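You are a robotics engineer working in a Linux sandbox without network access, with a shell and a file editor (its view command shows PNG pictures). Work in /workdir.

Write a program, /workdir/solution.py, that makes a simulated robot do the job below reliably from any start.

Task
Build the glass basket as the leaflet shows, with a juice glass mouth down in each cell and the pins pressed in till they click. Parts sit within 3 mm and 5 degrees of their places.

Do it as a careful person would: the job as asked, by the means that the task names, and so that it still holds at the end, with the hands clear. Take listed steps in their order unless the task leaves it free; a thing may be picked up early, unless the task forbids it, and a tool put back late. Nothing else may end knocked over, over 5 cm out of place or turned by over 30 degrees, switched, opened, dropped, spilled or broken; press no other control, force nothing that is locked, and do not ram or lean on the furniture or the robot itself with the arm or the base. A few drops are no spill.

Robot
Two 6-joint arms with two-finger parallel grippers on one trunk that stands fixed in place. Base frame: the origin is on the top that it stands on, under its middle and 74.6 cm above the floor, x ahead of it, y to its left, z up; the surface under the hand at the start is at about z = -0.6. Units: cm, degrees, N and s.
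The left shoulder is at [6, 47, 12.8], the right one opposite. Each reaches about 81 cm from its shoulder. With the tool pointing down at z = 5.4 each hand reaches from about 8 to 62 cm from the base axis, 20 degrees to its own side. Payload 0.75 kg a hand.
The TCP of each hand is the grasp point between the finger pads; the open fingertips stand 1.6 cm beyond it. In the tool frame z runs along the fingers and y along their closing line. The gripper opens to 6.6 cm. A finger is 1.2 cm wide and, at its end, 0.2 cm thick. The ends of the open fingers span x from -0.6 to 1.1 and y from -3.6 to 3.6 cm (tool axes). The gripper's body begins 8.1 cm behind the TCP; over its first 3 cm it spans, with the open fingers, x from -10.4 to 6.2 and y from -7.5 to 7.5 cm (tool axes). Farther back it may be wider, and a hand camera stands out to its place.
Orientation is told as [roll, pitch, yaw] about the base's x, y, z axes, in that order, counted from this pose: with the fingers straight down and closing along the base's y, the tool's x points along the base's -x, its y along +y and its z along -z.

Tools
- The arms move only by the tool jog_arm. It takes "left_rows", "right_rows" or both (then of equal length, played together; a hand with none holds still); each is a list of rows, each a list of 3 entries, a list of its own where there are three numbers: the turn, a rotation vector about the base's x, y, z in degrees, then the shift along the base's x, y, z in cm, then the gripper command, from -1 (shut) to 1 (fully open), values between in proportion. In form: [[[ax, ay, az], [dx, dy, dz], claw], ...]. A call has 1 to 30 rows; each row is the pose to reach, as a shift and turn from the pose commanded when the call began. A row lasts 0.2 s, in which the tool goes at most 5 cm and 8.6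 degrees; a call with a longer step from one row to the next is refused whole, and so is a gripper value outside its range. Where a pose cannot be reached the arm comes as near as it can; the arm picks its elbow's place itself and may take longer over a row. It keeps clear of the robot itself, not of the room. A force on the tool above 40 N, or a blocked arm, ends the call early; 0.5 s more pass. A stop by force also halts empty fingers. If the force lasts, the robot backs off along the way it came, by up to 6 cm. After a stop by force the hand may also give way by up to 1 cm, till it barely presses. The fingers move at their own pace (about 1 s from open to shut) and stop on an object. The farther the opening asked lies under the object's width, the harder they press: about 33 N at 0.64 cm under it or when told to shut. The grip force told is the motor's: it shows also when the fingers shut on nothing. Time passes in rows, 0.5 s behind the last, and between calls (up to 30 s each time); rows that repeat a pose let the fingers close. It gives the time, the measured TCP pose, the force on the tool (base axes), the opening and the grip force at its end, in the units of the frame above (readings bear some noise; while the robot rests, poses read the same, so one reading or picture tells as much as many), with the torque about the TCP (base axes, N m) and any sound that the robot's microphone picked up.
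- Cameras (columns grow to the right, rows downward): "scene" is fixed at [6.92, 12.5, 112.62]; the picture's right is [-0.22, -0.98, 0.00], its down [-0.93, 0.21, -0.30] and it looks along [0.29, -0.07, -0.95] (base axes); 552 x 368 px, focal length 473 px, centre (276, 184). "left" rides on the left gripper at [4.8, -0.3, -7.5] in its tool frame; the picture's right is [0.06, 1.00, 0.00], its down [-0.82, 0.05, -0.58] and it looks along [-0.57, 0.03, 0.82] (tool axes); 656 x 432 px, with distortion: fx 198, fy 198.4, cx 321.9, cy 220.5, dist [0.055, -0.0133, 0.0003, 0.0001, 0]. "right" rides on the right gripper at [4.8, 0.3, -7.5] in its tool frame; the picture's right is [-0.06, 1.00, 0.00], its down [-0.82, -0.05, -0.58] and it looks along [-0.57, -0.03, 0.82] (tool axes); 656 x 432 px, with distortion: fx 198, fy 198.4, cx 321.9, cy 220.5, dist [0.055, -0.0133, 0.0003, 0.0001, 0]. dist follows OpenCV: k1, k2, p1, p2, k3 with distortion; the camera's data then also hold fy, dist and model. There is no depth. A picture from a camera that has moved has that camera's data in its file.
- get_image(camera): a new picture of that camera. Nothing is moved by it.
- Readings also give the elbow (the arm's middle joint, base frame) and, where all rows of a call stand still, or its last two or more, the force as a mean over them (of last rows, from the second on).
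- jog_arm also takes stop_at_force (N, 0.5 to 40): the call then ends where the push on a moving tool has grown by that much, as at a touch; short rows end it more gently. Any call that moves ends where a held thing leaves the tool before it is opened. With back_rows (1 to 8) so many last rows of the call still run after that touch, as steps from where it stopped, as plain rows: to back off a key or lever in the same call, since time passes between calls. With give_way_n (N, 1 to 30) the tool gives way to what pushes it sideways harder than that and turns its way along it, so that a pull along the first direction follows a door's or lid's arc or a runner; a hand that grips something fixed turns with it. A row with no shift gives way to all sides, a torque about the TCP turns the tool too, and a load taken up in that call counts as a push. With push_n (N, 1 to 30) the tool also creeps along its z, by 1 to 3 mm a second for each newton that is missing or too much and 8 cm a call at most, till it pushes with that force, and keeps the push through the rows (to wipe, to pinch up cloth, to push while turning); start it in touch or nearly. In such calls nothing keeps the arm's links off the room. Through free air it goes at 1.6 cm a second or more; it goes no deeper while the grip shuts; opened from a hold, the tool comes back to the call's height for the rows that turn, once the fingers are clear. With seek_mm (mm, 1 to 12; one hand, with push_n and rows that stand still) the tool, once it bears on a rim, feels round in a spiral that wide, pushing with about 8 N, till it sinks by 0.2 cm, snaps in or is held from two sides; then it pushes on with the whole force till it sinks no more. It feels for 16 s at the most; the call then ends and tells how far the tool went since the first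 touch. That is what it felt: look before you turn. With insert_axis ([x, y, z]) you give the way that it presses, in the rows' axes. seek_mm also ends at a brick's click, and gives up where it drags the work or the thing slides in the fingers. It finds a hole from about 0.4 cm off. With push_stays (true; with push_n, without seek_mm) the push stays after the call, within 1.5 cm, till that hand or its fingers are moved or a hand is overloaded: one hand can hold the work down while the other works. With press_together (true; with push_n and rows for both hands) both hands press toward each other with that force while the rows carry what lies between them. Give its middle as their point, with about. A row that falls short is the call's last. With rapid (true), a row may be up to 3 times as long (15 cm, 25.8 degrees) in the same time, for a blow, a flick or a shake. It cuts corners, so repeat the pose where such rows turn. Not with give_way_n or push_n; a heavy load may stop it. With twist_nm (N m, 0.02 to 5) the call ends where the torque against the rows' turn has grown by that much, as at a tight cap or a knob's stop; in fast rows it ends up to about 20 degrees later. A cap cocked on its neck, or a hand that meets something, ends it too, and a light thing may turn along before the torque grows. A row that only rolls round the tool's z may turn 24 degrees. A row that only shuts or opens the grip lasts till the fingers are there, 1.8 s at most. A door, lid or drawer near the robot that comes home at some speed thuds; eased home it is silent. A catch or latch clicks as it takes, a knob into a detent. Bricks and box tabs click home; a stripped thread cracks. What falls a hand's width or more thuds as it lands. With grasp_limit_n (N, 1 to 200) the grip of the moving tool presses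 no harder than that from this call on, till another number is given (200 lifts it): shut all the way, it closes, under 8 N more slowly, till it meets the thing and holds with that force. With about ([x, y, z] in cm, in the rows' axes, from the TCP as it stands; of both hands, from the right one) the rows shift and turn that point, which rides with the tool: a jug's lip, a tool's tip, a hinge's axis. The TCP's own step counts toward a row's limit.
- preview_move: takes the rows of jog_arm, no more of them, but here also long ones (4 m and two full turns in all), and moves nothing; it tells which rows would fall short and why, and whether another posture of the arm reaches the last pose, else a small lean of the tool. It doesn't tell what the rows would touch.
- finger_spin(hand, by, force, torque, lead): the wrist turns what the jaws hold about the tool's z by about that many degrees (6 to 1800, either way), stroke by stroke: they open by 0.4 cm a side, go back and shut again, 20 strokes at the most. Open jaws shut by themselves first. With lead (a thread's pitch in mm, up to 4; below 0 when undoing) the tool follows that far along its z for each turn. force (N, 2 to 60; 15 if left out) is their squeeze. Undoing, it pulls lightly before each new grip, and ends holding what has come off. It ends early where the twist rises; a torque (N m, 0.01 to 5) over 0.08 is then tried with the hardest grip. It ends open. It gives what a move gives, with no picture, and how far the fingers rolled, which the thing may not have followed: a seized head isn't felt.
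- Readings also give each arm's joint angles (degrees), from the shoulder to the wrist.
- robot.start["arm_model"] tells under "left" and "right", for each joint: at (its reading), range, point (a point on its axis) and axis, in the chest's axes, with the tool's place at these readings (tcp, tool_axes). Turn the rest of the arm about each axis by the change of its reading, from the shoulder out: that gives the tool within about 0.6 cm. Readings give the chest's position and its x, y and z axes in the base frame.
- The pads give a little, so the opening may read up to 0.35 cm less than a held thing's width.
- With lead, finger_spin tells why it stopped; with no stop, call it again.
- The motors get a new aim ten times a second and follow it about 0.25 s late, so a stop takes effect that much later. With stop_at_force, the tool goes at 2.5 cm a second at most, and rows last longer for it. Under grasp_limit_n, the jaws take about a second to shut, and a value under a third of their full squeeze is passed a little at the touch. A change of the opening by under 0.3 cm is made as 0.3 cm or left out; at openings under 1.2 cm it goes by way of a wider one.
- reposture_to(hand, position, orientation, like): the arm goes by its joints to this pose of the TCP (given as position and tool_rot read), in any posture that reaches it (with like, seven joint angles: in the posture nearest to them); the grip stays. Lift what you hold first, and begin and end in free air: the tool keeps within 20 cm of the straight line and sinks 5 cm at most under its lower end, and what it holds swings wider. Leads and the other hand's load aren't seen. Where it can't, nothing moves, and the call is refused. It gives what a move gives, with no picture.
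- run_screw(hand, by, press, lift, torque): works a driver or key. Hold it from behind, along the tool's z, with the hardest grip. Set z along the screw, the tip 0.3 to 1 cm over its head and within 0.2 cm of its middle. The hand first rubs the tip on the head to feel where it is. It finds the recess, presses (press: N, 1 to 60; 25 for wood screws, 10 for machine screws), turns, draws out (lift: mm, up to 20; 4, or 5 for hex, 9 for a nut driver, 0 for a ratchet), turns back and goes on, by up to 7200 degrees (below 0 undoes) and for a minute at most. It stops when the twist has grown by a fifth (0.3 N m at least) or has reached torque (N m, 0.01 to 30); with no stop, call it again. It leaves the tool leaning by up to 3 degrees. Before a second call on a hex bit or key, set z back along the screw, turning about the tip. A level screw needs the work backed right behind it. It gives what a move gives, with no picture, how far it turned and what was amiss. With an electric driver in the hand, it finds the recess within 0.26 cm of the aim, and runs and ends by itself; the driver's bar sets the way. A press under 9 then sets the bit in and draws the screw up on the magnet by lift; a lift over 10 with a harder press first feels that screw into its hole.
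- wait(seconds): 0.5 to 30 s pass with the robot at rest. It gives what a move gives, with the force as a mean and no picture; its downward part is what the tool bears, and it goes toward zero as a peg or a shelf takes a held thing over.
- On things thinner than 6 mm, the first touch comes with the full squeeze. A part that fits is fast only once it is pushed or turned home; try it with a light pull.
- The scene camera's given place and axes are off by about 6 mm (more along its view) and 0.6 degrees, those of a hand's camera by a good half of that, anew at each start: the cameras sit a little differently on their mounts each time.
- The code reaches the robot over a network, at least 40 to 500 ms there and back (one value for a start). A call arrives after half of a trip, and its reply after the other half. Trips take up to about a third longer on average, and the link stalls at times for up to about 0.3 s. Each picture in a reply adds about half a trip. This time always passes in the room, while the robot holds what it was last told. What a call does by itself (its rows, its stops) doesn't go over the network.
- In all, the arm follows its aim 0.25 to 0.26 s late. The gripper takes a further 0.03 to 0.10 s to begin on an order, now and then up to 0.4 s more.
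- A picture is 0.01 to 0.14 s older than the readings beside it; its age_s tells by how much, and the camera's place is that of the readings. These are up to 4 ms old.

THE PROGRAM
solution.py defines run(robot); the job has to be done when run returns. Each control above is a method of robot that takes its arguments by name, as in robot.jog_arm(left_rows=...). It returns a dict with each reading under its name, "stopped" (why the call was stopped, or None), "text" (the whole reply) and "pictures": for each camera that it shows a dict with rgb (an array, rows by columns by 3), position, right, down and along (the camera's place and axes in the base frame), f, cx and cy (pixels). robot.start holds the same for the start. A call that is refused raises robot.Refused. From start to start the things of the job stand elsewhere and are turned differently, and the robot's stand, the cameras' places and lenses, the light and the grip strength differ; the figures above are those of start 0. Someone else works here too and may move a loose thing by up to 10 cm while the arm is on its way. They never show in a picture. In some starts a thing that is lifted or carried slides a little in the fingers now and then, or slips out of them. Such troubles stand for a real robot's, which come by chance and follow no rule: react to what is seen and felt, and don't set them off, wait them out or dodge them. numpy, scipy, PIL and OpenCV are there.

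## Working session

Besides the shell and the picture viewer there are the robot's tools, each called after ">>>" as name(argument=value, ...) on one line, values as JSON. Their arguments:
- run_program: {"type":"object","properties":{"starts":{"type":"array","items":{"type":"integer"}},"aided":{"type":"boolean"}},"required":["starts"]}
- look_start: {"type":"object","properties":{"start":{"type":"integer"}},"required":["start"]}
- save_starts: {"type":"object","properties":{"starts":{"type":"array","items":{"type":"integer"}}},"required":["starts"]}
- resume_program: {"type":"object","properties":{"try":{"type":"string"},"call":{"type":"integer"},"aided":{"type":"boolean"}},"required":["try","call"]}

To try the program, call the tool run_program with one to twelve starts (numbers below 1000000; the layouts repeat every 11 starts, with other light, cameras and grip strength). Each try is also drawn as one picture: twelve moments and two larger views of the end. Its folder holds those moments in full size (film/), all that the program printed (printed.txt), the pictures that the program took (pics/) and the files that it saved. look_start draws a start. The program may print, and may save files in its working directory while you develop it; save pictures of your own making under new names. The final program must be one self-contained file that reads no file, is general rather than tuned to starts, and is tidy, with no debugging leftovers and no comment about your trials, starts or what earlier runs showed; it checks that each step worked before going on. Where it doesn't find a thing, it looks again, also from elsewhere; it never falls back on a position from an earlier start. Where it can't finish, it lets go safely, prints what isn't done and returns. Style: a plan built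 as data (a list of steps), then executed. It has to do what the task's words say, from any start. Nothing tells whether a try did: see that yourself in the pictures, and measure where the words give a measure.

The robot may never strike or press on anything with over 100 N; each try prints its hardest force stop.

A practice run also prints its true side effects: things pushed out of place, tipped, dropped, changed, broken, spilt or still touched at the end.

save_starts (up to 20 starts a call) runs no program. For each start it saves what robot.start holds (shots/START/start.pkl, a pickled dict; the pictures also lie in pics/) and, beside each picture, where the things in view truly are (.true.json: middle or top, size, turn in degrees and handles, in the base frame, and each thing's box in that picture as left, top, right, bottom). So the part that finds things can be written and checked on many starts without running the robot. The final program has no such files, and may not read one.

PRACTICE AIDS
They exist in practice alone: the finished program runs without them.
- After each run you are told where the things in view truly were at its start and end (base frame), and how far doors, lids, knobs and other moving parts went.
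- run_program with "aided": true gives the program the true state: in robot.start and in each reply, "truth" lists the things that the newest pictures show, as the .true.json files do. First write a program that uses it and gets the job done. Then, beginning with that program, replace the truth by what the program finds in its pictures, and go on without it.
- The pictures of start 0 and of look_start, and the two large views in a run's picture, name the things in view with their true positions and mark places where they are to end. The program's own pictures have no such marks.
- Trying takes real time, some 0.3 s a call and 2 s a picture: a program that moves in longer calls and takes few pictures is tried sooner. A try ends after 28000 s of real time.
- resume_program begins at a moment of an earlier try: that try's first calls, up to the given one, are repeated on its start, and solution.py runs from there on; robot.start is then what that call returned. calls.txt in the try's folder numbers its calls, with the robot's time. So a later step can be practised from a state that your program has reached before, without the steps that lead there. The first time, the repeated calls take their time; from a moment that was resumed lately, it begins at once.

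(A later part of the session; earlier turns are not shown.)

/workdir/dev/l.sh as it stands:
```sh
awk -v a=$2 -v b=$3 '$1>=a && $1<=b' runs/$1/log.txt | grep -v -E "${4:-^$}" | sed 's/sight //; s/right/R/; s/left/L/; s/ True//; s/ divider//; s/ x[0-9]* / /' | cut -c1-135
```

```bash
cd /workdir && sh dev/l.sh 033_start59 420 590 | cut -c1-165 | head -175
```

```text
420 slide L [27.7 13.3 8.45] off [.05 .02 -.09 -.24 .09 -.17] F [.4 -.9 1] gap 4.75
421 slide L [27.7 13.3 7.64] off [.16 -.11 .5 -.77 -.25 .01] F [.1 -.2 15.4] gap 4.75
422 R pic422 basket 0.70 n466 [-0 -0 -.01 -.01 0 -0] at [34.5 6.76 6.32]
423 L pic423 basket 0.51 n327 [-.03 .02 0 .04 -.03 -.1] at [34.5 6.76 6.33]
423 L pic423 glass 0.85 n60 [.33 -.09 -.12 .84 2.53 -1.18] at [27.8 13.7 9.16]
423 -- riding glass 0.24 [.5 -.2 .12 .05 2.32 -1.03]
424 grip L 5.65 5.65 0.0 moved [-.08 -.06 .01 -.07 .06 -.02]
425 slide L [27.8 13.1 12.8] off [.1 -.14 -0 .07 0 -.13] F [.3 .8 -4.2] gap 5.65
426 grip L 6.6 6.56 0.0 moved [.03 .03 .11 -.12 -.29 .02]
427 R pic427 basket 0.71 n474 [0 0 -0 -0 .01 .01] at [34.5 6.77 6.33]
428 L pic428 basket 0.60 n493 [-.01 -.04 .01 -0 -0 -.1] at [34.5 6.76 6.33]
428 L pic428 glass 0.81 n84 [.12 -.2 -.08 .02 -.09 -0] at [27.4 13.7 8.97]
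428 ++ placed glass [.11 -.21 -.08 .02 -.09 -0]
428 ++ centre
428 == choose glass 0.2 L tip [.31 0 -2.45] tilt 20 skew 0 from [27.4 13.7 8.97]
429 travel L [27.5 13.6 13.1] off [-.09 .02 .14 -.43 -.1 -.05] q [-61 -1 113 10 47 -24]
430 L pic430 basket 0.62 n460 [.06 0 .03 .02 .04 .1] at [34.6 6.77 6.33]
430 L pic430 glass 0.83 n80 [.02 -.02 -.01 -.02 -.02 .11] at [27.5 13.7 8.97]
431 slide L [27.6 13.6 11.4] off [-.14 -.04 .01 -.03 .01 -.34] F [-.3 -.2 2.9] gap 6.56
432 slide L [27.6 13.6 8.16] off [-.12 .04 -.06 .08 -.01 -.33] F [.8 -1.1 3.4] gap 6.56
433 slide L [27.6 13.6 8.16] off [.07 .13 .01 .28 .08 -0] F [-2.9 4.4 -1.4] gap 6.56
434 slide L [27.6 13.6 8.16] off [.09 .03 .01 .09 -.01 .07] F [-1.3 3.3 1.3] gap 6.56
435 grip L 0 4.73 33.6 moved [-.03 -.1 .02 -.27 -.03 -.07]
436 slide L [27.5 13.7 8.68] off [-.1 -.05 -.05 .05 .37 0] F [1.6 -3.3 -5] gap 4.73
437 slide L [27.5 13.7 8.68] off [.04 -.11 -.01 -.2 -.08 -.05] F [3 -5.8 -1.4] gap 4.73
438 slide L [27.5 13.7 8.68] off [-.03 0 .02 -.07 -.06 -.12] F [3.3 -6.5 -2.3] gap 4.73
439 slide L [27.5 13.7 8.08] off [-.05 .09 .1 .14 .01 .04] F [-1.4 3.2 5.7] gap 4.73
440 grip L 5.63 5.61 0.0 moved [-.01 .01 0 .13 .02 -.17]
441 slide L [27.4 13.9 12.8] off [-.03 -.01 0 .11 .01 .1] F [-.3 0 -4.3] gap 5.61
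442 grip L 6.6 6.6 0.1 moved [-0 -0 .01 -0 0 -0]
443 R pic443 basket 0.73 n474 [-.06 -0 0 -0 .01 -.08] at [34.5 6.77 6.33]
444 L pic444 basket 0.60 n450 [.04 0 -0 .11 .03 .02] at [34.5 6.77 6.34]
444 L pic444 glass 0.73 n77 [.13 .36 -.07 -.05 -.02 -0] at [27.4 14.3 8.99]
444 ++ placed glass [.16 .35 -.07 -.05 -.02 -0]
444 ++ centre
444 == choose glass 0.3 L tip [.16 0 -2.49] tilt 10 skew 0 from [27.4 14.3 8.99]
445 travel L [27.6 14.1 13.1] off [.21 .11 -.05 -.22 -.15 .62] q [-58 4 106 5 59 -19]
446 L pic446 basket 0.61 n473 [-.03 -.01 .03 -.04 -.03 -.05] at [34.5 6.76 6.35]
446 L pic446 glass 0.80 n84 [-.03 .02 -.02 -.04 -.02 .61] at [27.4 14.3 8.97]
447 slide L [27.6 14.1 11.4] off [-.06 -.04 -.03 .26 -.11 -.02] F [1.2 -1.6 2.5] gap 6.6
448 slide L [27.6 14.1 8.13] off [-.09 -.04 .1 .13 .11 -.19] F [.3 .1 3] gap 6.6
449 grip L 0 4.77 33.3 moved [-.01 .01 -.11 -.14 -.01 -.02]
450 slide L [27.4 13.8 8.62] off [.01 .14 -.16 .27 .17 0] F [-.7 2.5 -1] gap 4.77
451 slide L [27.4 13.8 8.62] off [-0 -.02 -.06 .07 .08 .08] F [-.5 .8 -4] gap 4.77
452 slide L [27.4 13.8 8.02] off [0 -.06 .13 -.39 -.18 .17] F [0 -1.1 10.3] gap 4.77
453 grip L 5.67 5.68 0.1 moved [-.07 -.03 -.02 0 -0 0]
454 slide L [27.4 13.7 12.7] off [.02 -.14 .22 -.5 -.16 -.19] F [.2 0 -4] gap 5.68
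455 grip L 6.6 6.58 0.0 moved [-0 .06 .08 -0 0 -0]
456 R pic456 basket 0.71 n479 [.03 0 0 0 -0 .05] at [34.5 6.76 6.35]
457 L pic457 basket 0.61 n488 [-.03 .03 -.02 .06 -.01 -.05] at [34.5 6.77 6.35]
457 L pic457 glass 0.81 n82 [.21 .2 -.04 -.13 -.11 -0] at [27.5 14.1 9.03]
457 ++ placed glass [.22 .19 -.04 -.13 -.1 -0]
457 ++ centre
457 == choose glass 0.1 L tip [.16 0 -2.49] tilt 10 skew 0 from [27.5 14.1 9.03]
458 travel L [27.7 13.9 13.2] off [.15 .09 .03 .04 -.43 -.06] q [-59 4 105 5 59 -19]
459 L pic459 basket 0.61 n485 [-0 -.03 0 -.01 .01 -.06] at [34.5 6.74 6.35]
459 L pic459 glass 0.79 n84 [-.01 -.01 -.01 .02 -.03 .52] at [27.5 14.1 9.02]
460 slide L [27.7 13.9 11.5] off [.08 .17 -.07 .11 .03 .28] F [.1 -1.6 3.5] gap 6.58
461 slide L [27.7 13.9 8.17] off [.12 .03 -.04 -.28 .08 .49] F [.6 -.8 2.5] gap 6.58
462 slide L [27.7 13.9 8.17] off [-.12 .04 -.18 .57 -.14 -.35] F [-2.7 4.3 -.4] gap 6.58
463 slide L [27.7 13.9 8.17] off [-.08 .08 .03 -.09 .31 .18] F [.6 -1.3 -2.5] gap 6.58
464 slide L [27.7 13.9 8.17] off [.07 -.15 .15 -.41 -.06 -.01] F [-2.5 3.5 .4] gap 6.58
465 slide L [27.7 13.9 8.17] off [.12 .02 -.15 .35 .07 -.01] F [-.3 1.8 .2] gap 6.58
466 grip L 0 4.75 33.2 moved [-.11 -.09 .01 0 -.13 -.58]
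467 slide L [27.5 13.6 8.53] off [.04 -.06 0 .22 -.05 -.08] F [.4 .2 -5.5] gap 4.75
468 slide L [27.5 13.6 7.93] off [-.06 .04 .11 -.18 -.24 .01] F [1.5 -.7 4] gap 4.75
469 grip L 5.65 5.65 0.1 moved [-.04 -.03 0 -.07 .06 .08]
470 slide L [27.4 13.7 12.6] off [-.15 -.15 .19 -.14 -.21 -.23] F [.3 -.8 -4.1] gap 5.65
471 grip L 6.6 6.56 0.1 moved [-.02 -.01 0 -0 0 -.1]
472 R pic472 basket 0.71 n474 [0 .03 -0 -0 0 .06] at [34.5 6.77 6.35]
473 L pic473 basket 0.60 n482 [-.01 -.02 -.01 .04 -.03 -.05] at [34.5 6.77 6.35]
473 L pic473 glass 0.76 n79 [.17 .28 -.08 -.26 -.11 0] at [27.5 14.2 8.99]
473 ++ placed glass [.19 .27 -.08 -.26 -.09 0]
473 ++ centre
473 == choose glass 0.2 L tip [.16 0 -2.49] tilt 10 skew 0 from [27.5 14.2 8.99]
474 travel L [27.7 14 13.1] off [-.01 -.05 .14 -.34 .05 -.08] q [-58 4 105 4 59 -18]
475 L pic475 basket 0.60 n488 [0 0 .01 -.04 -.01 -.03] at [34.5 6.77 6.35]
475 L pic475 glass 0.80 n84 [.02 -.01 -.01 .02 .06 -.37] at [27.5 14.2 8.98]
476 slide L [27.7 14 11.4] off [.01 .12 -.22 .22 -.01 .19] F [.1 -.2 1.9] gap 6.56
477 slide L [27.7 14 8.14] off [.08 .14 .02 .18 -.15 .37] F [.4 -.2 2.9] gap 6.56
478 slide L [27.7 14 8.14] off [-.09 -.04 -.03 -.21 .32 -.06] F [-.4 .7 1.8] gap 6.56
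479 grip L 0 4.75 32.4 moved [-.02 -.03 0 -.01 .01 -.3]
480 slide L [27.5 13.8 8.61] off [-.17 .01 -.19 .28 .16 -.09] F [.4 .2 -6] gap 4.75
481 slide L [27.5 13.8 8.61] off [-.05 .02 -.02 .06 .08 -.22] F [-.7 -1.7 -5.9] gap 4.75
482 slide L [27.5 13.8 8.01] off [-0 -.04 .12 -.35 .04 .04] F [1.6 -.8 1.7] gap 4.75
483 grip L 5.65 5.65 0.0 moved [.05 0 -.03 -.13 -.15 0]
484 slide L [27.5 13.8 12.7] off [.17 -.07 .26 -.37 -.15 -.17] F [.1 -.8 -4] gap 5.65
485 grip L 6.6 6.56 0.1 moved [.04 .04 .04 .06 .08 -0]
486 R pic486 basket 0.70 n474 [-0 -0 0 -0 .01 .04] at [34.5 6.77 6.35]
487 L pic487 basket 0.62 n486 [.02 -.01 .01 -0 .01 -.04] at [34.5 6.76 6.35]
487 L pic487 glass 0.78 n84 [.18 .16 -.05 .01 -.16 -0] at [27.5 14.1 9.02]
487 ++ placed glass [.19 .14 -.05 0 -.16 -0]
487 -- riding glass -0.49 [.18 .16 -.5 .01 -.16 -0]
488 travel R [33.7 -25.1 29.3] off [.19 .07 -.22 .23 .74 .34] q [37 1 77 1 104 16]
490 travel R [33.1 -24.1 29.3] off [.08 .05 -.01 -.25 .11 .15] q [40 1 76 0 104 -17]
491 == choose glass 0.5 R tip [.52 0 -2.34] tilt 35 skew 0 from [33.1 -16.9 8.83]
492 travel L [46.5 23.8 28.4] off [.53 .17 -.13 .35 .28 .51] q [-16 17 65 -35 90 78]
493 travel R [33 -17 12.9] off [-.31 -.53 .01 -.22 .24 -.7] q [38 -5 122 34 39 -61]
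495 slide R [33 -17.5 11.5] off [-.09 -.11 -.08 -.02 .05 -.04] F [-.3 .7 3.2] gap 6.6
496 slide R [33 -17.5 8.32] off [.04 -.22 .06 -.4 .04 -.09] F [.7 .6 2.9] gap 6.6
497 slide R [33 -17.5 8.32] off [-.03 -.1 -.07 -.26 .26 -.12] F [.9 .6 3] gap 6.6
498 slide R [33 -17.5 8.32] off [-.04 -.02 -.1 -.2 .07 -.03] F [-.1 -1.6 1.8] gap 6.6
499 grip R 0 4.8 33.2 moved [.06 .11 .01 .44 -.27 -.02]
500 slide R [33 -17.4 11.2] off [-.04 .18 .1 .03 -.24 .32] F [.7 .3 -6.9] gap 4.77
501 travel R [41.2 7.24 19.1] off [-.79 .73 -.68 .23 .83 2.59] q [62 42 40 -14 67 26]
502 L pic502 basket 0.65 n462 [-.04 -.2 -.03 .06 .04 .1] at [34.5 6.57 6.35]
503 R pic503 basket 0.79 n156 [.08 .08 -.04 .01 -.1 .16] at [34.5 6.6 6.35]
503 R pic503 glass 0.64 n66 [.09 .06 .07 -.38 .76 .03] at [40.5 7.96 19.5]
504 slide R [41.1 7.04 19.1] off [-.28 .38 -.33 .08 .35 .67] F [7.8 14.8 2.3] gap 4.77
505 slide R [41.1 7.05 15.4] off [-.13 -0 -.01 .15 .28 .32] F [8.1 13.8 1.7] gap 4.77
506 L pic506 basket 0.63 n457 [0 -0 -0 .01 0 -0] at [34.5 6.59 6.35]
507 R pic507 basket 0.63 n167 [-.01 -.04 -0 .05 .01 0] at [34.5 6.58 6.37]
507 R pic507 glass 0.69 n66 [-.04 -.01 -0 .05 -.29 -.07] at [41 7.11 16.4]
508 slide R [41.1 7.04 14.8] off [-.08 -.02 .05 .1 -.06 -.19] F [.9 1.3 2.7] gap 4.77
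509 slide R [41.1 7.04 14] off [-.05 .03 -.01 .1 -.06 -.08] F [1 2 1.5] gap 4.77
510 slide R [41.1 7.04 13.2] off [-.06 -.01 .05 .1 -.05 -.17] F [.6 1.6 1] gap 4.77
511 slide R [41.1 7.04 12.4] off [-.04 -.01 .14 .17 -.13 -.16] F [1.1 1.5 1.2] gap 4.77
512 slide R [41.1 7.05 11.6] off [.02 .12 .23 .1 -.17 .09] F [-.2 2.1 2.1] gap 4.77
513 L pic513 basket 0.63 n399 [.01 0 0 0 -0 .03] at [34.5 6.58 6.37]
514 R pic514 basket 0.63 n151 [.03 -.01 -0 -.08 -.1 -.11] at [34.6 6.59 6.38]
514 R pic514 glass 0.74 n58 [-.17 -.08 -.02 .6 -1.3 -.14] at [41 7.15 12.8]
514 -- riding glass 0.03 [-.18 .04 -.05 .78 -1.39 .02]
515 slide R [41.3 7.13 11.1] off [.17 -.03 .04 .08 -.06 -.03] F [-5.3 -10.7 -2.9] gap 4.77
516 slide R [41.3 7.13 10.3] off [.24 .01 .17 .14 -.14 -.02] F [1.3 2 1.9] gap 4.77
517 slide R [41.3 7.14 9.49] off [.22 -.11 .05 .08 -.06 -.11] F [1.6 1 1.8] gap 4.77
518 slide R [41.3 7.14 8.68] off [.2 -.1 .11 .14 -.13 -.09] F [.6 2.1 2.3] gap 4.77
519 slide R [41.3 7.14 7.87] off [.29 .01 .3 .24 -.68 .15] F [2 4.7 7.9] gap 4.77
520 L pic520 basket 0.65 n367 [-0 0 -0 0 0 -0] at [34.5 6.59 6.38]
521 R pic521 basket 0.75 n147 [-.03 -0 -.05 -.07 -.21 -.19] at [34.5 6.6 6.4]
521 R pic521 glass 0.88 n46 [-.01 -.03 -.01 .26 -.42 .14] at [41.5 7.11 9.16]
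521 -- riding glass 0.11 [.3 -0 .06 .58 -.91 .48]
522 grip R 5.67 5.68 0.1 moved [-0 .01 -0 -.07 -.05 -.06]
523 slide R [41.6 7.19 12.8] off [.08 .06 .17 -.1 -.28 -.11] F [.5 2.1 -4] gap 5.68
524 grip R 6.6 6.58 0.0 moved [0 -.02 .04 -0 -0 -0]
525 L pic525 basket 0.66 n433 [0 0 -0 0 -0 .02] at [34.5 6.6 6.4]
526 R pic526 basket 0.60 n142 [-.01 .03 -0 .04 .03 .1] at [34.6 6.61 6.41]
526 R pic526 glass 0.83 n68 [.35 .07 .04 -.11 .18 0] at [41.5 7.2 9.16]
526 ++ placed glass [.35 .04 .04 -.09 .19 -0]
526 ++ centre
526 == choose glass 0.2 L tip [.16 0 -2.49] tilt 10 skew 0 from [41.5 7.2 9.16]
527 travel R [17.6 -9.39 30.4] off [.08 .09 .52 -.11 -.18 -.24] q [73 -16 99 -1 61 -0]
528 travel L [41.8 7.28 13.3] off [-.19 -.18 .01 -.33 -.56 -.88] q [-52 35 58 11 82 -71]
529 L pic529 basket 0.65 n320 [-.09 .22 -.06 -.01 -.23 -.16] at [34.4 6.8 6.42]
529 L pic529 glass 0.77 n78 [-.01 .01 -.01 .03 -.12 .3] at [41.4 7.39 9.17]
530 slide L [41.7 7.47 11.6] off [-.04 .13 -.27 .27 .04 -.13] F [2 -2.9 3.2] gap 6.56
531 slide L [41.7 7.47 8.32] off [-.06 .05 .07 .05 .11 .12] F [1.2 -1.8 2.9] gap 6.56
532 grip L 0 4.8 33.1 moved [.02 0 -.06 -.06 -.13 -.11]
533 slide L [41.3 7.39 8.83] off [-.14 -.03 -.28 .25 .19 -.05] F [.8 -.5 -5.3] gap 4.8
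534 slide L [41.3 7.39 8.83] off [.01 .03 .23 -.05 -.13 .07] F [3.8 -6 -3.4] gap 4.8
535 slide L [41.3 7.39 8.23] off [.03 .06 .14 -.33 -.24 -.07] F [.5 -1.3 1.2] gap 4.8
536 grip L 5.7 5.7 0.0 moved [-.04 .06 -.36 .39 .35 -0]
537 slide L [41.3 7.51 12.6] off [.05 -.01 .13 -.38 -.19 -.12] F [1.1 -.9 -2.9] gap 5.7
538 grip L 6.6 6.6 0.0 moved [.01 -.02 .28 .09 .03 .01]
539 R pic539 basket 0.72 n469 [.1 -.08 -0 -.09 -.03 .03] at [34.5 6.76 6.42]
540 L pic540 basket 0.67 n306 [-.06 .04 .01 -.03 -.08 -.08] at [34.5 6.79 6.43]
540 L pic540 glass 0.77 n75 [-.05 .28 .01 -0 .07 0] at [41.1 7.58 9.14]
540 ++ placed glass [-.03 .29 .01 0 .07 -0]
540 ++ centre
540 == choose glass 0.2 L tip [.16 0 -2.49] tilt 10 skew 0 from [41.1 7.58 9.14]
541 travel L [41.3 7.66 13.3] off [.03 .02 .03 .02 .12 .1] q [-52 33 60 11 81 -72]
542 L pic542 basket 0.69 n306 [-0 .02 -0 .01 -.02 .07] at [34.5 6.8 6.43]
542 L pic542 glass 0.83 n75 [.01 -0 -.01 -.01 .07 -.36] at [41.1 7.6 9.14]
543 slide L [41.3 7.68 11.6] off [.03 -.01 .18 -.41 -.15 -.21] F [2.4 -3.1 2.2] gap 6.6
544 slide L [41.3 7.68 8.29] off [.02 -.05 -.08 -0 -.09 .16] F [.6 -.7 3.2] gap 6.58
545 grip L 0 4.77 32.9 moved [.01 .01 -.07 .12 -.06 -.08]
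546 slide L [41.4 7.39 8.64] off [-.11 .13 -.47 .52 .29 0] F [-6 6.9 -2.1] gap 4.77
547 slide L [41.4 7.39 8.64] off [-.07 .04 .21 .09 .04 .09] F [3.6 -6.1 -2.3] gap 4.77
548 slide L [41.4 7.39 8.64] off [.14 -.22 .1 -.57 -.42 .04] F [-1.2 .4 .1] gap 4.77
549 slide L [41.4 7.39 8.64] off [-.12 .1 -.19 .38 .35 -.43] F [1.2 -1 .2] gap 4.77
550 slide L [41.4 7.39 8.04] off [-.09 .02 .1 .15 .15 .02] F [.9 -.6 5.6] gap 4.77
551 grip L 5.67 5.68 0.1 moved [.03 -.04 -.18 -.15 -.16 -.03]
552 slide L [41.3 7.38 12.6] off [.1 .02 .41 -.09 -.41 .1] F [.4 .5 -3.3] gap 5.68
553 grip L 6.6 6.58 0.1 moved [-.09 -.08 -.01 -.19 .25 .08]
554 R pic554 basket 0.74 n465 [.01 -.01 .01 0 -0 -.07] at [34.5 6.79 6.43]
555 L pic555 basket 0.66 n306 [-.01 .02 -.03 .03 -.13 .01] at [34.5 6.8 6.44]
```

```bash
cd /workdir && grep -H calibrate runs/033*/log.txt runs/029*/log.txt | cut -c1-120 | head -60; sh dev/l.sh 033_start59 205 262 | cut -c1-165 | head -80
```

```text
runs/033_start55/log.txt:1 calibrate left True [-.26 .31 -.11 -.31 -.39 -.31]
runs/033_start55/log.txt:2 calibrate right True [.28 0 .2 -.05 .73 .19]
runs/033_start56/log.txt:1 calibrate left True [-.06 -.23 .46 -.08 -.15 .04]
runs/033_start56/log.txt:2 calibrate right True [-.14 -.09 -.05 -.21 -.26 .17]
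runs/033_start57/log.txt:1 calibrate left True [.13 -.44 -.19 .53 .16 -.45]
runs/033_start57/log.txt:2 calibrate right True [.1 -.14 .34 .44 .49 .11]
runs/033_start58/log.txt:1 calibrate left True [-.1 -.13 -.41 -.07 -.35 -.08]
runs/033_start58/log.txt:2 calibrate right True [.49 -.01 .04 -.24 1.03 .32]
runs/033_start59/log.txt:1 calibrate left True [.02 -.32 .54 -.4 -.7 .97]
runs/033_start59/log.txt:2 calibrate right True [.01 -.11 -.1 .41 .12 .42]
runs/033_start60/log.txt:1 calibrate left True [-.05 .04 -.5 .04 -.12 -.26]
runs/033_start60/log.txt:2 calibrate right True [.07 .07 -.2 -.17 -.07 -.01]
runs/033_start61/log.txt:1 calibrate left True [-.07 -.39 .66 -.04 -.38 -.13]
runs/033_start61/log.txt:2 calibrate right True [-.03 -.19 .07 -.17 .16 .11]
runs/033_start62/log.txt:1 calibrate left True [-.26 -.08 -1.24 .11 -.77 -.23]
runs/033_start62/log.txt:2 calibrate right True [-.04 -.24 -.21 .21 .08 -.01]
runs/033_start63/log.txt:1 calibrate left True [.17 -.03 -.31 -.08 .04 .25]
runs/033_start63/log.txt:2 calibrate right True [.09 -.24 .21 .18 .13 .09]
runs/033_start64/log.txt:1 calibrate left True [-.23 -0 -.44 .32 -.56 -.35]
runs/033_start64/log.txt:2 calibrate right True [.35 .05 -.22 .31 1.04 .15]
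runs/033_start65/log.txt:1 calibrate left True [-.2 -.1 -.91 .22 .05 .02]
runs/033_start65/log.txt:2 calibrate right True [.27 .14 -.7 .23 .7 .1]
runs/029_start44/log.txt:1 calibrate left True [-.01 -.18 -.53 .33 -.05 -.32]
runs/029_start44/log.txt:2 calibrate right True [.03 -.05 .39 -.06 .21 .18]
runs/029_start45/log.txt:1 calibrate left True [-.14 .03 -.75 .02 -.21 -.38]
runs/029_start45/log.txt:2 calibrate right True [-.03 -.08 .08 -.12 -0 .44]
runs/029_start46/log.txt:1 calibrate left True [-.42 -.15 -.06 .22 -.99 -.53]
runs/029_start46/log.txt:2 calibrate right True [.14 .14 -.22 .12 .31 .22]
runs/029_start47/log.txt:1 calibrate left True [-.02 -.04 -.69 .06 -.49 -.12]
runs/029_start47/log.txt:2 calibrate right True [.04 -.05 .09 -.01 .31 .11]
runs/029_start48/log.txt:1 calibrate left True [.1 -.1 -.31 .06 .28 .29]
runs/029_start48/log.txt:2 calibrate right True [.15 .16 .42 -.01 .48 -.11]
runs/029_start49/log.txt:1 calibrate left True [-.09 .07 -.22 -.35 -.49 -.19]
runs/029_start49/log.txt:2 calibrate right True [.02 -.26 .7 .02 .17 .03]
runs/029_start50/log.txt:1 calibrate left True [-.21 -.38 -.25 .46 -.37 -.27]
runs/029_start50/log.txt:2 calibrate right True [.13 .35 -.43 -0 .19 -.08]
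runs/029_start51/log.txt:1 calibrate left True [-.26 .06 .16 -.16 -.71 -.08]
runs/029_start51/log.txt:2 calibrate right True [-.05 -.06 -.06 -.13 -.13 .02]
runs/029_start52/log.txt:1 calibrate left True [-.09 -.07 -.1 .29 -.11 -.23]
runs/029_start52/log.txt:2 calibrate right True [-.02 .05 -.33 .26 .24 -.09]
runs/029_start53/log.txt:1 calibrate left True [-.17 .24 .24 -.6 -.06 -.41]
runs/029_start53/log.txt:2 calibrate right True [.12 -.02 .65 -.23 .56 -.05]
runs/029_start54/log.txt:1 calibrate left True [-.19 .07 .05 -.13 -.16 .02]
runs/029_start54/log.txt:2 calibrate right True [.15 -.15 -.41 .2 .4 .11]
205 L pic205 basket 0.80 n562 [-.08 .08 -.01 -.12 -.06 .1] at [34.4 6.74 6.25]
205 L pic205 glass 0.50 n65 [-.63 .25 .48 .43 -5.35 .27] at [39.6 15.1 20.5]
206 slide L [41.2 14.5 14.9] off [-.18 .05 -.15 .1 .11 -.49] F [1.3 .2 2] gap 4.77
207 R pic207 basket 0.66 n543 [-0 -0 .01 .01 0 0] at [34.4 6.73 6.25]
208 L pic208 basket 0.76 n515 [-.01 .02 -.04 -.05 -.05 -.02] at [34.4 6.75 6.25]
208 L pic208 glass 0.51 n63 [.06 0 .11 .13 .45 -.02] at [40.3 15 16.3]
209 slide L [41.2 14.5 14.2] off [-.07 -0 -.12 .03 .29 -.17] F [1.6 -1.4 1.3] gap 4.77
210 slide L [41.2 14.5 14.2] off [.03 .11 -.13 .26 .07 .17] F [2.7 -2.8 0] gap 4.77
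211 slide L [41.2 14.5 14.2] off [0 -0 -.11 -0 .2 .23] F [-1.7 .9 1.1] gap 4.77
212 slide L [41.2 14.5 13.4] off [.07 -.04 .26 -.22 -.04 .23] F [.7 -1.4 1.5] gap 4.77
213 slide L [41.2 14.5 12.6] off [.01 0 .31 -.26 -.13 .26] F [.3 -.3 2.1] gap 4.77
214 slide L [41.2 14.5 11.8] off [.03 -.04 .2 -.37 -.09 -.13] F [.7 -1.2 2] gap 4.77
215 slide L [41.2 14.5 11] off [.04 -.01 -.01 -.06 .08 -.19] F [-.7 1.1 .5] gap 4.77
216 R pic216 basket 0.66 n545 [0 0 0 .01 0 -.01] at [34.4 6.75 6.25]
217 L pic217 basket 0.67 n356 [-.02 0 -.02 -.08 -.02 .04] at [34.4 6.76 6.26]
217 L pic217 glass 0.56 n64 [.14 .07 -.22 -.64 .81 -.74] at [40.6 15 12.3]
217 -- riding glass -0.4 [.2 .04 -.45 -.6 .91 -.98]
218 slide L [41 14.5 10.7] off [.01 -.04 -.29 -0 .2 -.44] F [7 -7.2 1.2] gap 4.77
219 slide L [41 14.5 9.89] off [.08 -.06 .13 -.3 -.22 -.33] F [1.7 -.4 2] gap 4.77
220 slide L [41 14.5 9.08] off [.01 0 .13 -.17 -.18 -.4] F [.6 -1 1] gap 4.77
221 slide L [41 14.5 8.27] off [.01 -.01 .17 -.26 -.15 -.39] F [1.1 -.8 1.1] gap 4.77
222 slide L [41 14.5 7.46] off [.09 -.22 .65 -.67 -.62 -.2] F [.5 -.6 12.3] gap 4.75
223 R pic223 basket 0.66 n546 [0 -0 -0 0 0 -.02] at [34.4 6.75 6.26]
224 L pic224 basket 0.68 n247 [.01 -.01 0 -.02 -.02 .06] at [34.4 6.75 6.26]
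224 L pic224 glass 0.81 n55 [.51 -.01 -.18 .69 3.21 -2] at [40.9 14.7 9.17]
224 -- riding glass 0.34 [.57 -.22 .21 .11 2.62 -2.19]
225 grip L 5.65 5.65 0.1 moved [-.08 -.09 -0 -0 -0 -.2]
226 slide L [41 14.2 12.7] off [.05 -.09 .25 -.23 -.12 -.05] F [-.2 -.5 -4.1] gap 5.65
227 grip L 6.6 6.56 0.1 moved [-0 0 .17 -.08 -.18 .1]
228 R pic228 basket 0.68 n550 [.01 .01 0 0 -0 -.01] at [34.4 6.76 6.26]
229 L pic229 basket 0.79 n481 [-0 .01 -0 .01 -.03 -.01] at [34.4 6.76 6.26]
229 L pic229 glass 0.81 n78 [.24 -.24 .04 .06 .05 -0] at [40.6 14.7 9]
229 ++ placed glass [.21 -.26 .04 .06 .05 -0]
229 ++ centre
229 == choose glass 0.2 L tip [.42 0 -2.39] tilt 28 skew 0 from [40.6 14.7 9]
230 travel L [40.6 14.7 13.1] off [-.13 -.03 .2 -.04 -.11 -.26] q [-48 9 102 16 42 -30]
231 L pic231 basket 0.67 n306 [.05 -.02 .04 .02 .02 -.15] at [34.4 6.76 6.27]
231 L pic231 glass 0.78 n75 [-0 .02 .01 .02 .06 -.47] at [40.7 14.7 9.03]
232 slide L [40.7 14.7 11.4] off [-.07 -.06 -.05 .01 -.09 -.14] F [.8 -1.8 3.7] gap 6.56
233 slide L [40.7 14.7 8.22] off [-.1 .03 .12 -.2 .26 .02] F [-.7 -.7 5.6] gap 6.56
234 slide L [40.7 14.7 8.22] off [-.01 -.03 .12 -.16 -.11 .33] F [-2.7 1.5 4.9] gap 6.56
235 grip L 0 4.71 33.0 moved [0 -.1 -.07 -.01 -.22 -.45]
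236 slide L [40.5 14.9 8.77] off [-.05 .25 -.43 .47 .45 -.28] F [5.6 -5.6 -2.6] gap 4.71
237 slide L [40.5 14.9 8.77] off [-.03 .04 -.1 .38 .04 -.12] F [.8 -.5 -5.7] gap 4.71
238 slide L [40.5 14.9 8.77] off [-.13 -.17 -.01 -.4 .44 -.13] F [-.1 -.7 -4.6] gap 4.71
239 slide L [40.5 14.9 8.77] off [.14 -.14 .11 -.35 -.5 -.05] F [4.2 -5.1 -2.8] gap 4.71
240 slide L [40.5 14.9 8.17] off [.07 .11 .13 .03 -.59 .18] F [.3 -.3 2.8] gap 4.71
241 grip L 5.61 5.61 0.0 moved [0 0 0 0 0 0]
242 slide L [40.6 15 12.9] off [-.04 -.11 .15 -.15 .08 -.2] F [.8 -1.2 -3.4] gap 5.61
243 grip L 6.6 6.6 0.0 moved [.1 .06 .13 .1 -.38 -.04]
244 R pic244 basket 0.68 n543 [-0 .02 0 0 -0 .01] at [34.4 6.77 6.27]
245 L pic245 basket 0.68 n298 [.07 -.03 .01 -.06 -.08 -.13] at [34.5 6.77 6.28]
245 L pic245 glass 0.80 n70 [.31 .39 .08 .08 .29 0] at [40.8 15.3 9.06]
245 ++ placed glass [.34 .37 .08 .11 .28 -0]
245 ++ centre
245 == choose glass 0.5 L tip [.31 0 -2.45] tilt 20 skew 0 from [40.8 15.3 9.06]
246 travel L [40.9 15.3 13.2] off [.12 .24 -.11 .36 -.18 .56] q [-43 12 96 2 51 -3]
247 L pic247 basket 0.67 n391 [-.01 .02 -.03 .03 .01 .01] at [34.4 6.79 6.27]
247 L pic247 glass 0.79 n78 [.04 -.01 -.02 0 -.11 -.05] at [40.8 15.3 9.04]
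248 slide L [40.9 15.3 11.5] off [.16 .14 .06 -.03 -.17 .08] F [.7 -1 3.4] gap 6.6
249 slide L [40.9 15.3 11.5] off [-.07 .04 -.1 -.02 -.04 .15] F [.3 -.9 2.2] gap 6.6
250 ?? TROUBLE the L hand has met something
250 >> Trouble with 'stand a glass mouth down in the rear L cell': the left hand has met something
251 grip L 7.5 6.6 0.1 moved [-0 0 0 -0 0 -.1]
252 slide L [41 15.2 13.4] off [.03 -.09 .14 .22 .22 -.02] F [.3 -.6 -4.7] gap 6.6
253 grip L 6.6 6.6 0.1 moved [0 0 0 0 0 0]
254 travel L [46.4 23.8 28.3] off [.56 .24 -.1 .7 .55 .65] q [-16 17 65 -35 90 77]
255 travel R [27.9 -.48 28.6] off [-.28 .14 -.29 -.29 .04 .65] q [69 14 64 -10 76 20]
256 R pic256 basket 0.87 n707 [.06 -.07 0 -.07 .05 -.14] at [34.5 6.77 6.28]
256 seek R pic256 basket 0.87 n707 [.06 -.07 0 -.07 .05 -.14] at [34.5 6.77 6.28]
257 travel R [17.5 -9.23 30.3] off [.03 -.11 .2 -.1 .07 -.18] q [73 -16 99 -0 60 -0]
257 == choose glass 1.5 L tip [0 0 -2.5] tilt 0 skew 0 from [40.9 15.3 9.04]
258 travel L [41.2 15.1 13.2] off [-.27 -.03 -.05 -.33 -.47 -.89] q [-43 24 75 1 78 -16]
259 L pic259 basket 0.78 n498 [-.04 -0 -.02 -.16 -.05 -0] at [34.5 6.78 6.28]
259 L pic259 glass 0.80 n83 [.02 -0 -.12 -.08 -.03 -.35] at [40.9 15.3 8.92]
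260 slide L [41.2 15.2 11.3] off [-.13 .07 .08 -.08 -.04 -.15] F [.6 -1 3.4] gap 6.6
261 ?? TROUBLE the L hand has met something
261 >> Trouble with 'stand a glass mouth down in the rear L cell': the left hand has met something
262 grip L 7.5 6.6 0.0 moved [-0 0 -0 -.04 -.09 0]
```

```bash
cd /workdir && cat dev/lib.py; cat src/d_vision.py src/e_belief.py; grep -n "def fingertips_shape" -A22 src/c_parts.py; ls runs/033_start59/pics | head -12
```

```text
import os; os.environ["OPENBLAS_NUM_THREADS"]="1"
import sys,pickle,glob,time; sys.path.insert(0,'dev')
for f in sorted(glob.glob('src/*.py')): exec(compile(open(f).read(),f,'exec'))
from tile import tile
np.set_printoptions(suppress=True,linewidth=200,precision=2)
def draw(view,items,scale=1,reach=2):
    im=cv2.resize(np.clip(255*(view.rgb[:,:,::-1]/255)**.8*(.6+.4*view.clear[...,None])+30*(1-view.clear[...,None])*[1,0,0],0,255).astype(np.uint8),None,fx=scale,fy=scale,interpolation=cv2.INTER_CUBIC)
    for sh,T in items:
        i,f,nn,w=view.measure(sh,T,reach); px=view.pixels(apply(T,sh.points[i]))
        for p,q,ww in zip(px,f,w):
            a=((p+.5)*scale).astype(int); im[a[1]-(scale>1):a[1]+1,a[0]-(scale>1):a[0]+1]=(0,255,255) if ww>.2 and norm(p-q)<.8 else (255,0,255)
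    return im[::-1,::-1].copy()
from types import SimpleNamespace as NS
def view7(i,k,_c={}):
    from s7 import shots
    if 'L' not in _c: _c['L']=pickle.load(open('dev/lay.pkl','rb'))
    P,M=_c['L'][i]['cams'][k]; return View(shots(i)[k]['pic'],NS(pose=P,gap=6.6,camera=NS(pose=P@M))),_c['L'][i]


# ---------------------------------------------------------------- seeing

REPEATING = ("slot", "grid")
BLUR = 0.25
PLAIN, SURE, FAIR = 0.8, 0.56, 0.4
WIDE_REACHES, CLOSE_REACHES = (12, 8, 6, 4, 4, 3, 2, 2), (6, 4, 3, 2, 2)
TURNS = spokes(12)[:, :2].astype(np.float32)
FINGER_OUTLINE = np.array([[-4, 0.3, -6.3], [-1.3, 0, -5.5], [-0.09, 0, 1.6], [0.86, 0, 1.6], [0.86, 0.22, 1.6],
                           [2.1, 2.15, -3.75], [2.3, 4.0, -4], [2.3, 6.5, -4], [-3, 9, -5.5]])
Fit = namedtuple("Fit", "score count pose step information")


def sample(image, pixels):
    grid = pixels.astype(np.float32).reshape(len(pixels), -1, 2)
    return cv2.remap(image, grid, None, cv2.INTER_LINEAR).reshape(pixels.shape[:-1])


def hidden(points, eye, blocks):
    start = blocks[:, :3, :3] @ eye + blocks[:, :3, 3]
    rays = ((points - eye) @ blocks[:, :3, :3].reshape(-1, 3).T).reshape(len(points), len(blocks), 3) + 1e-9
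    middle, half = -start / rays, 1 / np.abs(rays)
    enter, leave = (middle - half).max(2), (middle + half).min(2)
    return ((enter < leave) & (enter < 1) & (enter > 0)).any(1)


def tint(r, g, b):
    return np.maximum(1.5 * (g + b) - 3 * r - 4 * np.maximum(np.abs(g - b) - 0.1, 0), -0.1) / np.sqrt(g + 0.1)


def glassiness(r, g, b):
    """Glass tints what lies behind it, and draws that toward its own brightness."""
    tinted = tint(r, g, b)
    level = float(np.median(np.append(g[(tinted > 0.35) & (g > 0.43)], 0.9)))
    return 0.85 * tinted - 0.55 * np.sqrt((r - 0.79 * level) ** 2 + (g - level) ** 2 + (b - level) ** 2)


class View:
    """A hand camera's picture; it holds for as long as the hands rest."""

    def __init__(self, picture, hand):
        self.camera = hand.camera
        self.focal = np.array([picture["f"], picture["fy"]])
        self.centre = np.array([picture["cx"], picture["cy"]]) - 0.5
        self.dist = picture["dist"][:4]
        rgb = cv2.GaussianBlur(picture["rgb"].astype(np.float32), (0, 0), 0.6)
        fingers = np.zeros(rgb.shape[:2], np.uint8)
        for side in (1, -1):
            outline = (FINGER_OUTLINE + hand.gap / 2 * EY) * (1, side, 1)
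            cv2.fillPoly(fingers, [self.pixels(apply(hand.pose, outline)).round().astype(np.int32)], 1)
        self.clear = 1 - cv2.dilate(fingers, np.ones((7, 7))).astype(np.float32)
        plain = rgb[::4, ::4][(fingers[::4, ::4] == 0) & (rgb[::4, ::4].max(2) < 245)] + 1
        self.rgb = rgb / np.median(plain / plain.mean(1, keepdims=True), axis=0)
        self.maps, self.falls = {}, {}

    def map(self, colour):
        """How much each pixel has of a colour."""
        if colour not in self.maps:
            r, g, b = np.moveaxis(self.rgb, -1, 0) / 130
            self.maps[colour] = {
                "grey": lambda: np.sqrt(1.1 * (r + g + b)),
                "dark": lambda: -np.log(np.maximum(r, g) + 0.06) / 2,
                "white": lambda: np.minimum(r, b),
                "paper": lambda: cv2.morphologyEx(np.minimum(r, b), cv2.MORPH_CLOSE, np.ones((9, 9))) / 2,
                "blue": lambda: b - (r + g) / 2,
                "yellow": lambda: np.minimum(r, 1.3 * g) - b,
                "green": lambda: g - (r + b) / 2,
                "red": lambda: r - (g + b) / 2,
                "orange": lambda: r - b,
                "tint": lambda: tint(r, g, b),
                "glass": lambda: glassiness(r, g, b),
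            }[colour]()
        return self.maps[colour]

    def pixels(self, points):
        camera = self.camera.pose
        points = (points - camera[:3, 3]) @ camera[:3, :3]
        x, y = np.moveaxis(points[..., :2] / np.maximum(points[..., 2:], 0.4 * norm(points)[..., None]), -1, 0)
        k1, k2, p1, p2 = self.dist
        r2 = x * x + y * y
        scale = 1 + r2 * (k1 + k2 * r2) + 2 * (p1 * y + p2 * x)
        return np.stack([x * scale + p2 * r2, y * scale + p1 * r2], -1) * self.focal + self.centre

    def edges(self, shape, frame, fine=True, most=1200):
        """The shape's edge points in view: index, pixel, outward direction, on silhouette, lit from above."""
        camera = inv(frame) @ self.camera.pose
        back = unit(camera[:3, 3] - shape.points)
        facing = (shape.face_a * back).sum(1)
        shows_a, shows_b = facing > 0, (shape.face_b * back).sum(1) > 0
        shown = np.where(shape.kinds == "slot", facing > 0.68,
                         (shows_a != shows_b) | (shows_a & (shape.kinds != "mantle")))
        shown &= (back @ camera[:3, 2] < -0.41) & (fine | ~np.isin(shape.kinds, REPEATING))
        index = np.flatnonzero(shown)
        if len(index):
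            index = index[sample(self.clear, self.pixels(apply(frame, shape.points[index]))) > 0.99]
        if len(index) > most:
            index = index[np.linspace(0, len(index) - 1, most).astype(int)]
        index = index[~hidden(shape.points[index], camera[:3, 3], shape.blocks)]
        points, silhouette = apply(frame, shape.points[index]), shows_a[index] != shows_b[index]
        a, b = shape.face_a[index] @ frame[:3, :3].T, shape.face_b[index] @ frame[:3, :3].T
        swap = b[:, 2:] > a[:, 2:]
        a, b = np.where(swap, b, a), np.where(swap, a, b)
        pixels = self.pixels(points)
        across = unit(self.pixels(points + 0.01 * unit(np.cross(a, b))) - pixels)[:, ::-1] * (1, -1)
        outward = self.pixels(points + 0.01 * np.where(silhouette[:, None], a + b, b - a)) - pixels
        across *= np.sign((outward * across).sum(1))[:, None]
        lit = (a[:, 2] > 0.6) & np.where(swap[:, 0], shows_b[index], shows_a[index])
        telling = silhouette | lit | (shape.colours[index] == "grey")
        return [values[telling] for values in (index, pixels, across, silhouette, lit)]

    def contrast(self, fall, colours, silhouette, lit):
        """How much edge points look as they should, given how a map falls across each."""
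        grey = fall(self.map("grey"))
        strength = np.maximum(grey, -np.where(lit, 0.3 * silhouette, 1)[:, None] * grey)
        for colour in set(colours) - {"grey"}:
            mixed = np.maximum(fall(self.map(colour)), 0) * silhouette[:, None]
            mixed += strength * (lit * (1 - 0.5 * silhouette))[:, None]
            strength[colours == colour] = mixed[colours == colour]
        return strength

    def measure(self, shape, frame, reach):
        """Where the shape's edges truly run, sought up to reach pixels to both sides."""
        index, pixels, across, silhouette, lit = self.edges(shape, frame, fine=reach <= 3)
        if not len(index):
            return index, pixels, across, np.zeros(0)
        steps = np.arange(-reach - 1.5, reach + 1.6, 0.5)
        lines, aside = pixels[:, None] + steps[:, None] * across[:, None], across[:, None, ::-1] * (0.8, -0.8)

        def fall(image):
            profile = sample(image, lines + aside) + sample(image, lines - aside)
            return (profile[:, :-4] - profile[:, 4:]) / 2

        strength = self.contrast(fall, shape.colours[index], silhouette, lit)
        strength *= sample(self.clear, lines[:, 2:-2]) > 0.5
        before, here, after, steps = strength[:, :-2], strength[:, 1:-1], strength[:, 2:], steps[3:-3]
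        merit = ((here >= before) & (here > after)) * np.minimum(here, 0.25) * np.exp(-1.4 * (steps / reach) ** 2)
        best = np.arange(len(index)), merit.argmax(1)
        weight = np.clip((here[best] - 0.03) / 0.15, 0, 1) * (merit[best] > 0)
        offset = steps[best[1]] + 0.25 * (after - before)[best] / np.maximum(2 * here - before - after, 1e-6)[best]
        return index, pixels + (offset * (weight > 0))[:, None] * across, across, weight

    def slopes(self, colour):
        """For each of twelve directions, whether a colour's map falls that way at or near each pixel."""
        if colour not in self.falls:
            image = cv2.GaussianBlur(self.map(colour), (0, 0), 0.8)
            rise = np.stack([cv2.Sobel(image, -1, 1, 0), cv2.Sobel(image, -1, 0, 1)], -1)
            met = (cv2.dilate(np.clip(-rise @ turn / 0.6 - 0.15, 0, 1) * self.clear, np.ones((5, 5))) for turn in TURNS)
            self.falls[colour] = np.stack([np.pad(np.where(self.clear, cv2.GaussianBlur(layer, (0, 0), 1.5), 0.2), 1,
                                                  constant_values=0.2) for layer in met])
        return self.falls[colour]

    def rate(self, shape, frame, steps):
        """Roughly how well the outline meets edges, after each of many steps off a pose."""
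        index, _, across, silhouette, lit = self.edges(shape, frame, fine=False, most=200)
        useful = np.where(shape.colours[index] == "grey", lit, silhouette)
        index, turn = index[useful], (across[useful] @ TURNS.T).argmax(1)
        axes = Rotation.from_rotvec(steps[:, 3:], degrees=True).as_matrix() @ frame[:3, :3]
        pixels = self.pixels(shape.points[index] @ axes.transpose(0, 2, 1) + frame[:3, 3] + steps[:, None, :3]) + 1.5
        column, row = np.moveaxis(np.clip(pixels, 0, np.add(self.clear.shape[::-1], 1)).astype(int), -1, 0)
        total = np.zeros(len(steps))
        for colour in set(shape.colours[index]):
            own = shape.colours[index] == colour
            total += self.slopes(colour)[turn[own], row[:, own], column[:, own]].sum(1)
        return total / (len(index) + 15)

    def search(self, shape, guesses, span, most):
        """Poses on the guesses' level, up to span to their sides, where the outline meets edges."""
        near, far = np.arange(-2.75, 3, 0.5), 6.0 * np.arange(-round(span / 6), round(span / 6) + 1)
        steps, found = np.pad(list(product(near, near)), ((0, 0), (0, 4))), []
        for guess, x, y in product(guesses, far, far):
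            frame = pose((x, y, 0)) @ guess
            rates = self.rate(shape, frame, steps)
            found.append((rates.max(), moved(frame, steps[rates.argmax()])))
        chosen = []
        for _, frame in sorted(found, key=lambda entry: -entry[0]):
            if len(chosen) < most and all(apart(frame, other, 1.5, 9) > 1 for other in chosen):
                chosen.append(frame)
        return chosen

    def fit(self, shape, prior, covariance, step, reaches):
        """Draw a shape onto its edges, from a step off the prior pose and held to that by its covariance.

        A seventh unknown takes up the part of a pixel by which blur swells every outline.
        """
        stiffness, step = block_diag(np.linalg.inv(covariance), BLUR ** -2), np.r_[step, 0]
        for reach in reaches:
            index, targets, across, weight = self.measure(shape, moved(prior, step[:6]), reach)
            if len(index) < 6:
                return Fit(0.0, len(index), prior, np.zeros(6), np.zeros((6, 6)))
            for _ in range(3):
                frame = moved(prior, step[:6])
                points = apply(frame, shape.points[index])
                misses = ((targets - self.pixels(points + 0.01 * np.eye(4, 3)[:, None])) * across).sum(2) - step[6]
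                miss, pull = misses[3], (misses[3] - misses[:3]).T * 100
                slope = np.c_[pull, np.radians(np.cross(points - frame[:3, 3], pull)), np.ones(len(miss))]
                trust = weight / (1 + (4 * miss / reach) ** 2) * min(1, 150 / len(miss)) * (4 / reach) ** 2
                known = slope.T @ (slope * trust[:, None]) + stiffness
                step = step + np.linalg.solve(known, slope.T @ (trust * miss) - stiffness @ step)
        _, kind, counts = np.unique(shape.kinds[index], return_inverse=True, return_counts=True)
        met = np.bincount(kind, np.minimum(1, 2 * weight) * np.exp(-miss ** 2)) / counts
        score = math.exp(np.average(np.log(met + 0.02), weights=np.minimum(counts, 40)) - (step[6] / 1.5) ** 4)
        information = known - stiffness - np.outer(known[6], known[6]) / known[6, 6]
        return Fit(score, len(index), moved(prior, step[:6]), step[:6], information[:6, :6])

    def locate(self, shape, prior, covariance):
        """The best fit of a shape near a pose, also where that is much farther off than it should be."""
        best = self.fit(shape, prior, covariance, np.zeros(6), CLOSE_REACHES)
        if best.score > PLAIN:
            return best
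        steps = np.random.default_rng(0).multivariate_normal(np.zeros(6), covariance, 2400)
        steps *= np.linspace(1, 4, len(steps))[:, None]
        starts = [(step, CLOSE_REACHES) for step in steps[np.argsort(-self.rate(shape, prior, steps))[:4]]]
        starts += [(step, WIDE_REACHES) for step in steps[:3]]
        fits = [self.fit(shape, prior, covariance, *start) for start in starts]
        return max([best] + fits, key=lambda fit: fit.score * min(1, fit.count / 20)
                   - 0.015 * math.sqrt(fit.step @ np.linalg.solve(covariance, fit.step)))


# ---------------------------------------------------------------- what is known, and how well

class Belief:
    """One Kalman filter over the errors of the arms, the cameras and the things' poses."""

    def __init__(self):
        self.mean, self.covariance, self.pose = np.zeros(0), np.zeros((0, 0)), np.eye(4)

    def claim(self, count):
        self.mean, self.covariance = np.pad(self.mean, (0, count)), np.pad(self.covariance, (0, count))
        return slice(len(self.mean) - count, len(self.mean))

    def loosen(self, part, spread, keep=1.0):
        spread = np.diag(spread) if np.ndim(spread) == 1 else spread
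        self.mean[part] *= keep
        self.covariance[part] *= keep
        self.covariance[:, part] *= keep
        self.covariance[part, part] += spread @ spread.T

    def sensitivity(self, _point):
        return np.zeros((6, len(self.mean)))

    def doubt(self, sensitivity):
        return sensitivity @ self.covariance @ sensitivity.T + 1e-6 * np.eye(6)

    def learn(self, sensitivity, fit):
        before = self.doubt(sensitivity)
        gain = self.covariance @ sensitivity.T @ np.linalg.inv(before)
        self.mean += gain @ fit.step
        self.covariance -= gain @ (before - np.linalg.inv(np.linalg.inv(before) + fit.information)) @ gain.T
        self.covariance = (self.covariance + self.covariance.T) / 2


def twists(frame, point):
    """How a point shifts and turns with small shifts and turns in a frame's own axes."""
    axes = frame[:3, :3]
    return np.block([[axes, np.radians(np.cross(axes.T, point - frame[:3, 3])).T], [np.zeros((3, 3)), axes]])


class Body:
    """Something whose pose on its base is known only roughly."""

    def __init__(self, belief, base, local, spread):
        self.belief, self.part = belief, belief.claim(6)
        self.settle(base, local, spread)

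    def settle(self, base, local, spread):
        self.base, self.rest = base, local
        self.belief.loosen(self.part, spread, keep=0)

    def put(self, base, frame, spread):
        self.settle(base, inv(base.pose) @ frame, spread)

    def loosen(self, spread, about=None):
        """It may have shifted and turned by so much, in its own axes or another frame's."""
        about = np.eye(4) if about is None else inv(self.pose) @ about
        self.belief.loosen(self.part, twists(about, np.zeros(3)) * spread)

    @property
    def local(self):
        return self.rest @ moved(np.eye(4), self.belief.mean[self.part])

    @property
    def pose(self):
        return self.base.pose @ self.local

    def sensitivity(self, point):
        result = self.base.sensitivity(point)
        result[:, self.part] = twists(pose(self.pose[:3, 3], self.base.pose @ self.rest), point)
        return result
128:def fingertips_shape(gap):
129-    shape = Shape("dark")
130-    for side in (1, -1):
131-        near, far = np.array([[0.86, side * gap / 2, 1.6], [-0.09, side * gap / 2, 1.6]])
132-        back, slope = near + 0.22 * side * EY, np.array([0.226, 0.36 * side, -1])
133-        shape.edge(near, far, -side * EY, EZ, spacing=0.12)
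134-        shape.edge(far, far - (0.672, 0, 4), -side * EY, (-1, 0, 0.168), spacing=0.15)
135-        shape.edge(back + 0.3 * slope, back + 3 * slope, (1, 0, 0.226), (0, side, 0.36), spacing=0.12)
136-    return shape
137-
138-
139-def leaflet_shape():
140-    sheet, half = Shape("paper"), 21.2
141-    sheet.edge(-half * EY, half * EY, -EX, 9 * EX - EZ, "foot", 0.4)
142-    for side in (EY, -EY):
143-        sheet.edge(half * side, half * side + 10 * EZ, -EX, 9 * EX + side, "side", 0.25)
144-    sheet.block((0, -half, 0), (1.5, half, 32))
145-    return Shape().add(sheet, pose(0.2 * EZ, rot(25 * EY)))
146-
147-
148-@cache
149-def gripper_shape(gap):
150-    shape = Shape()
000_left.json
000_left.png
000_right.json
000_right.png
000_scene.json
000_scene.png
001_left.json
001_left.png
002_right.json
002_right.png
004_left.json
004_left.png
```

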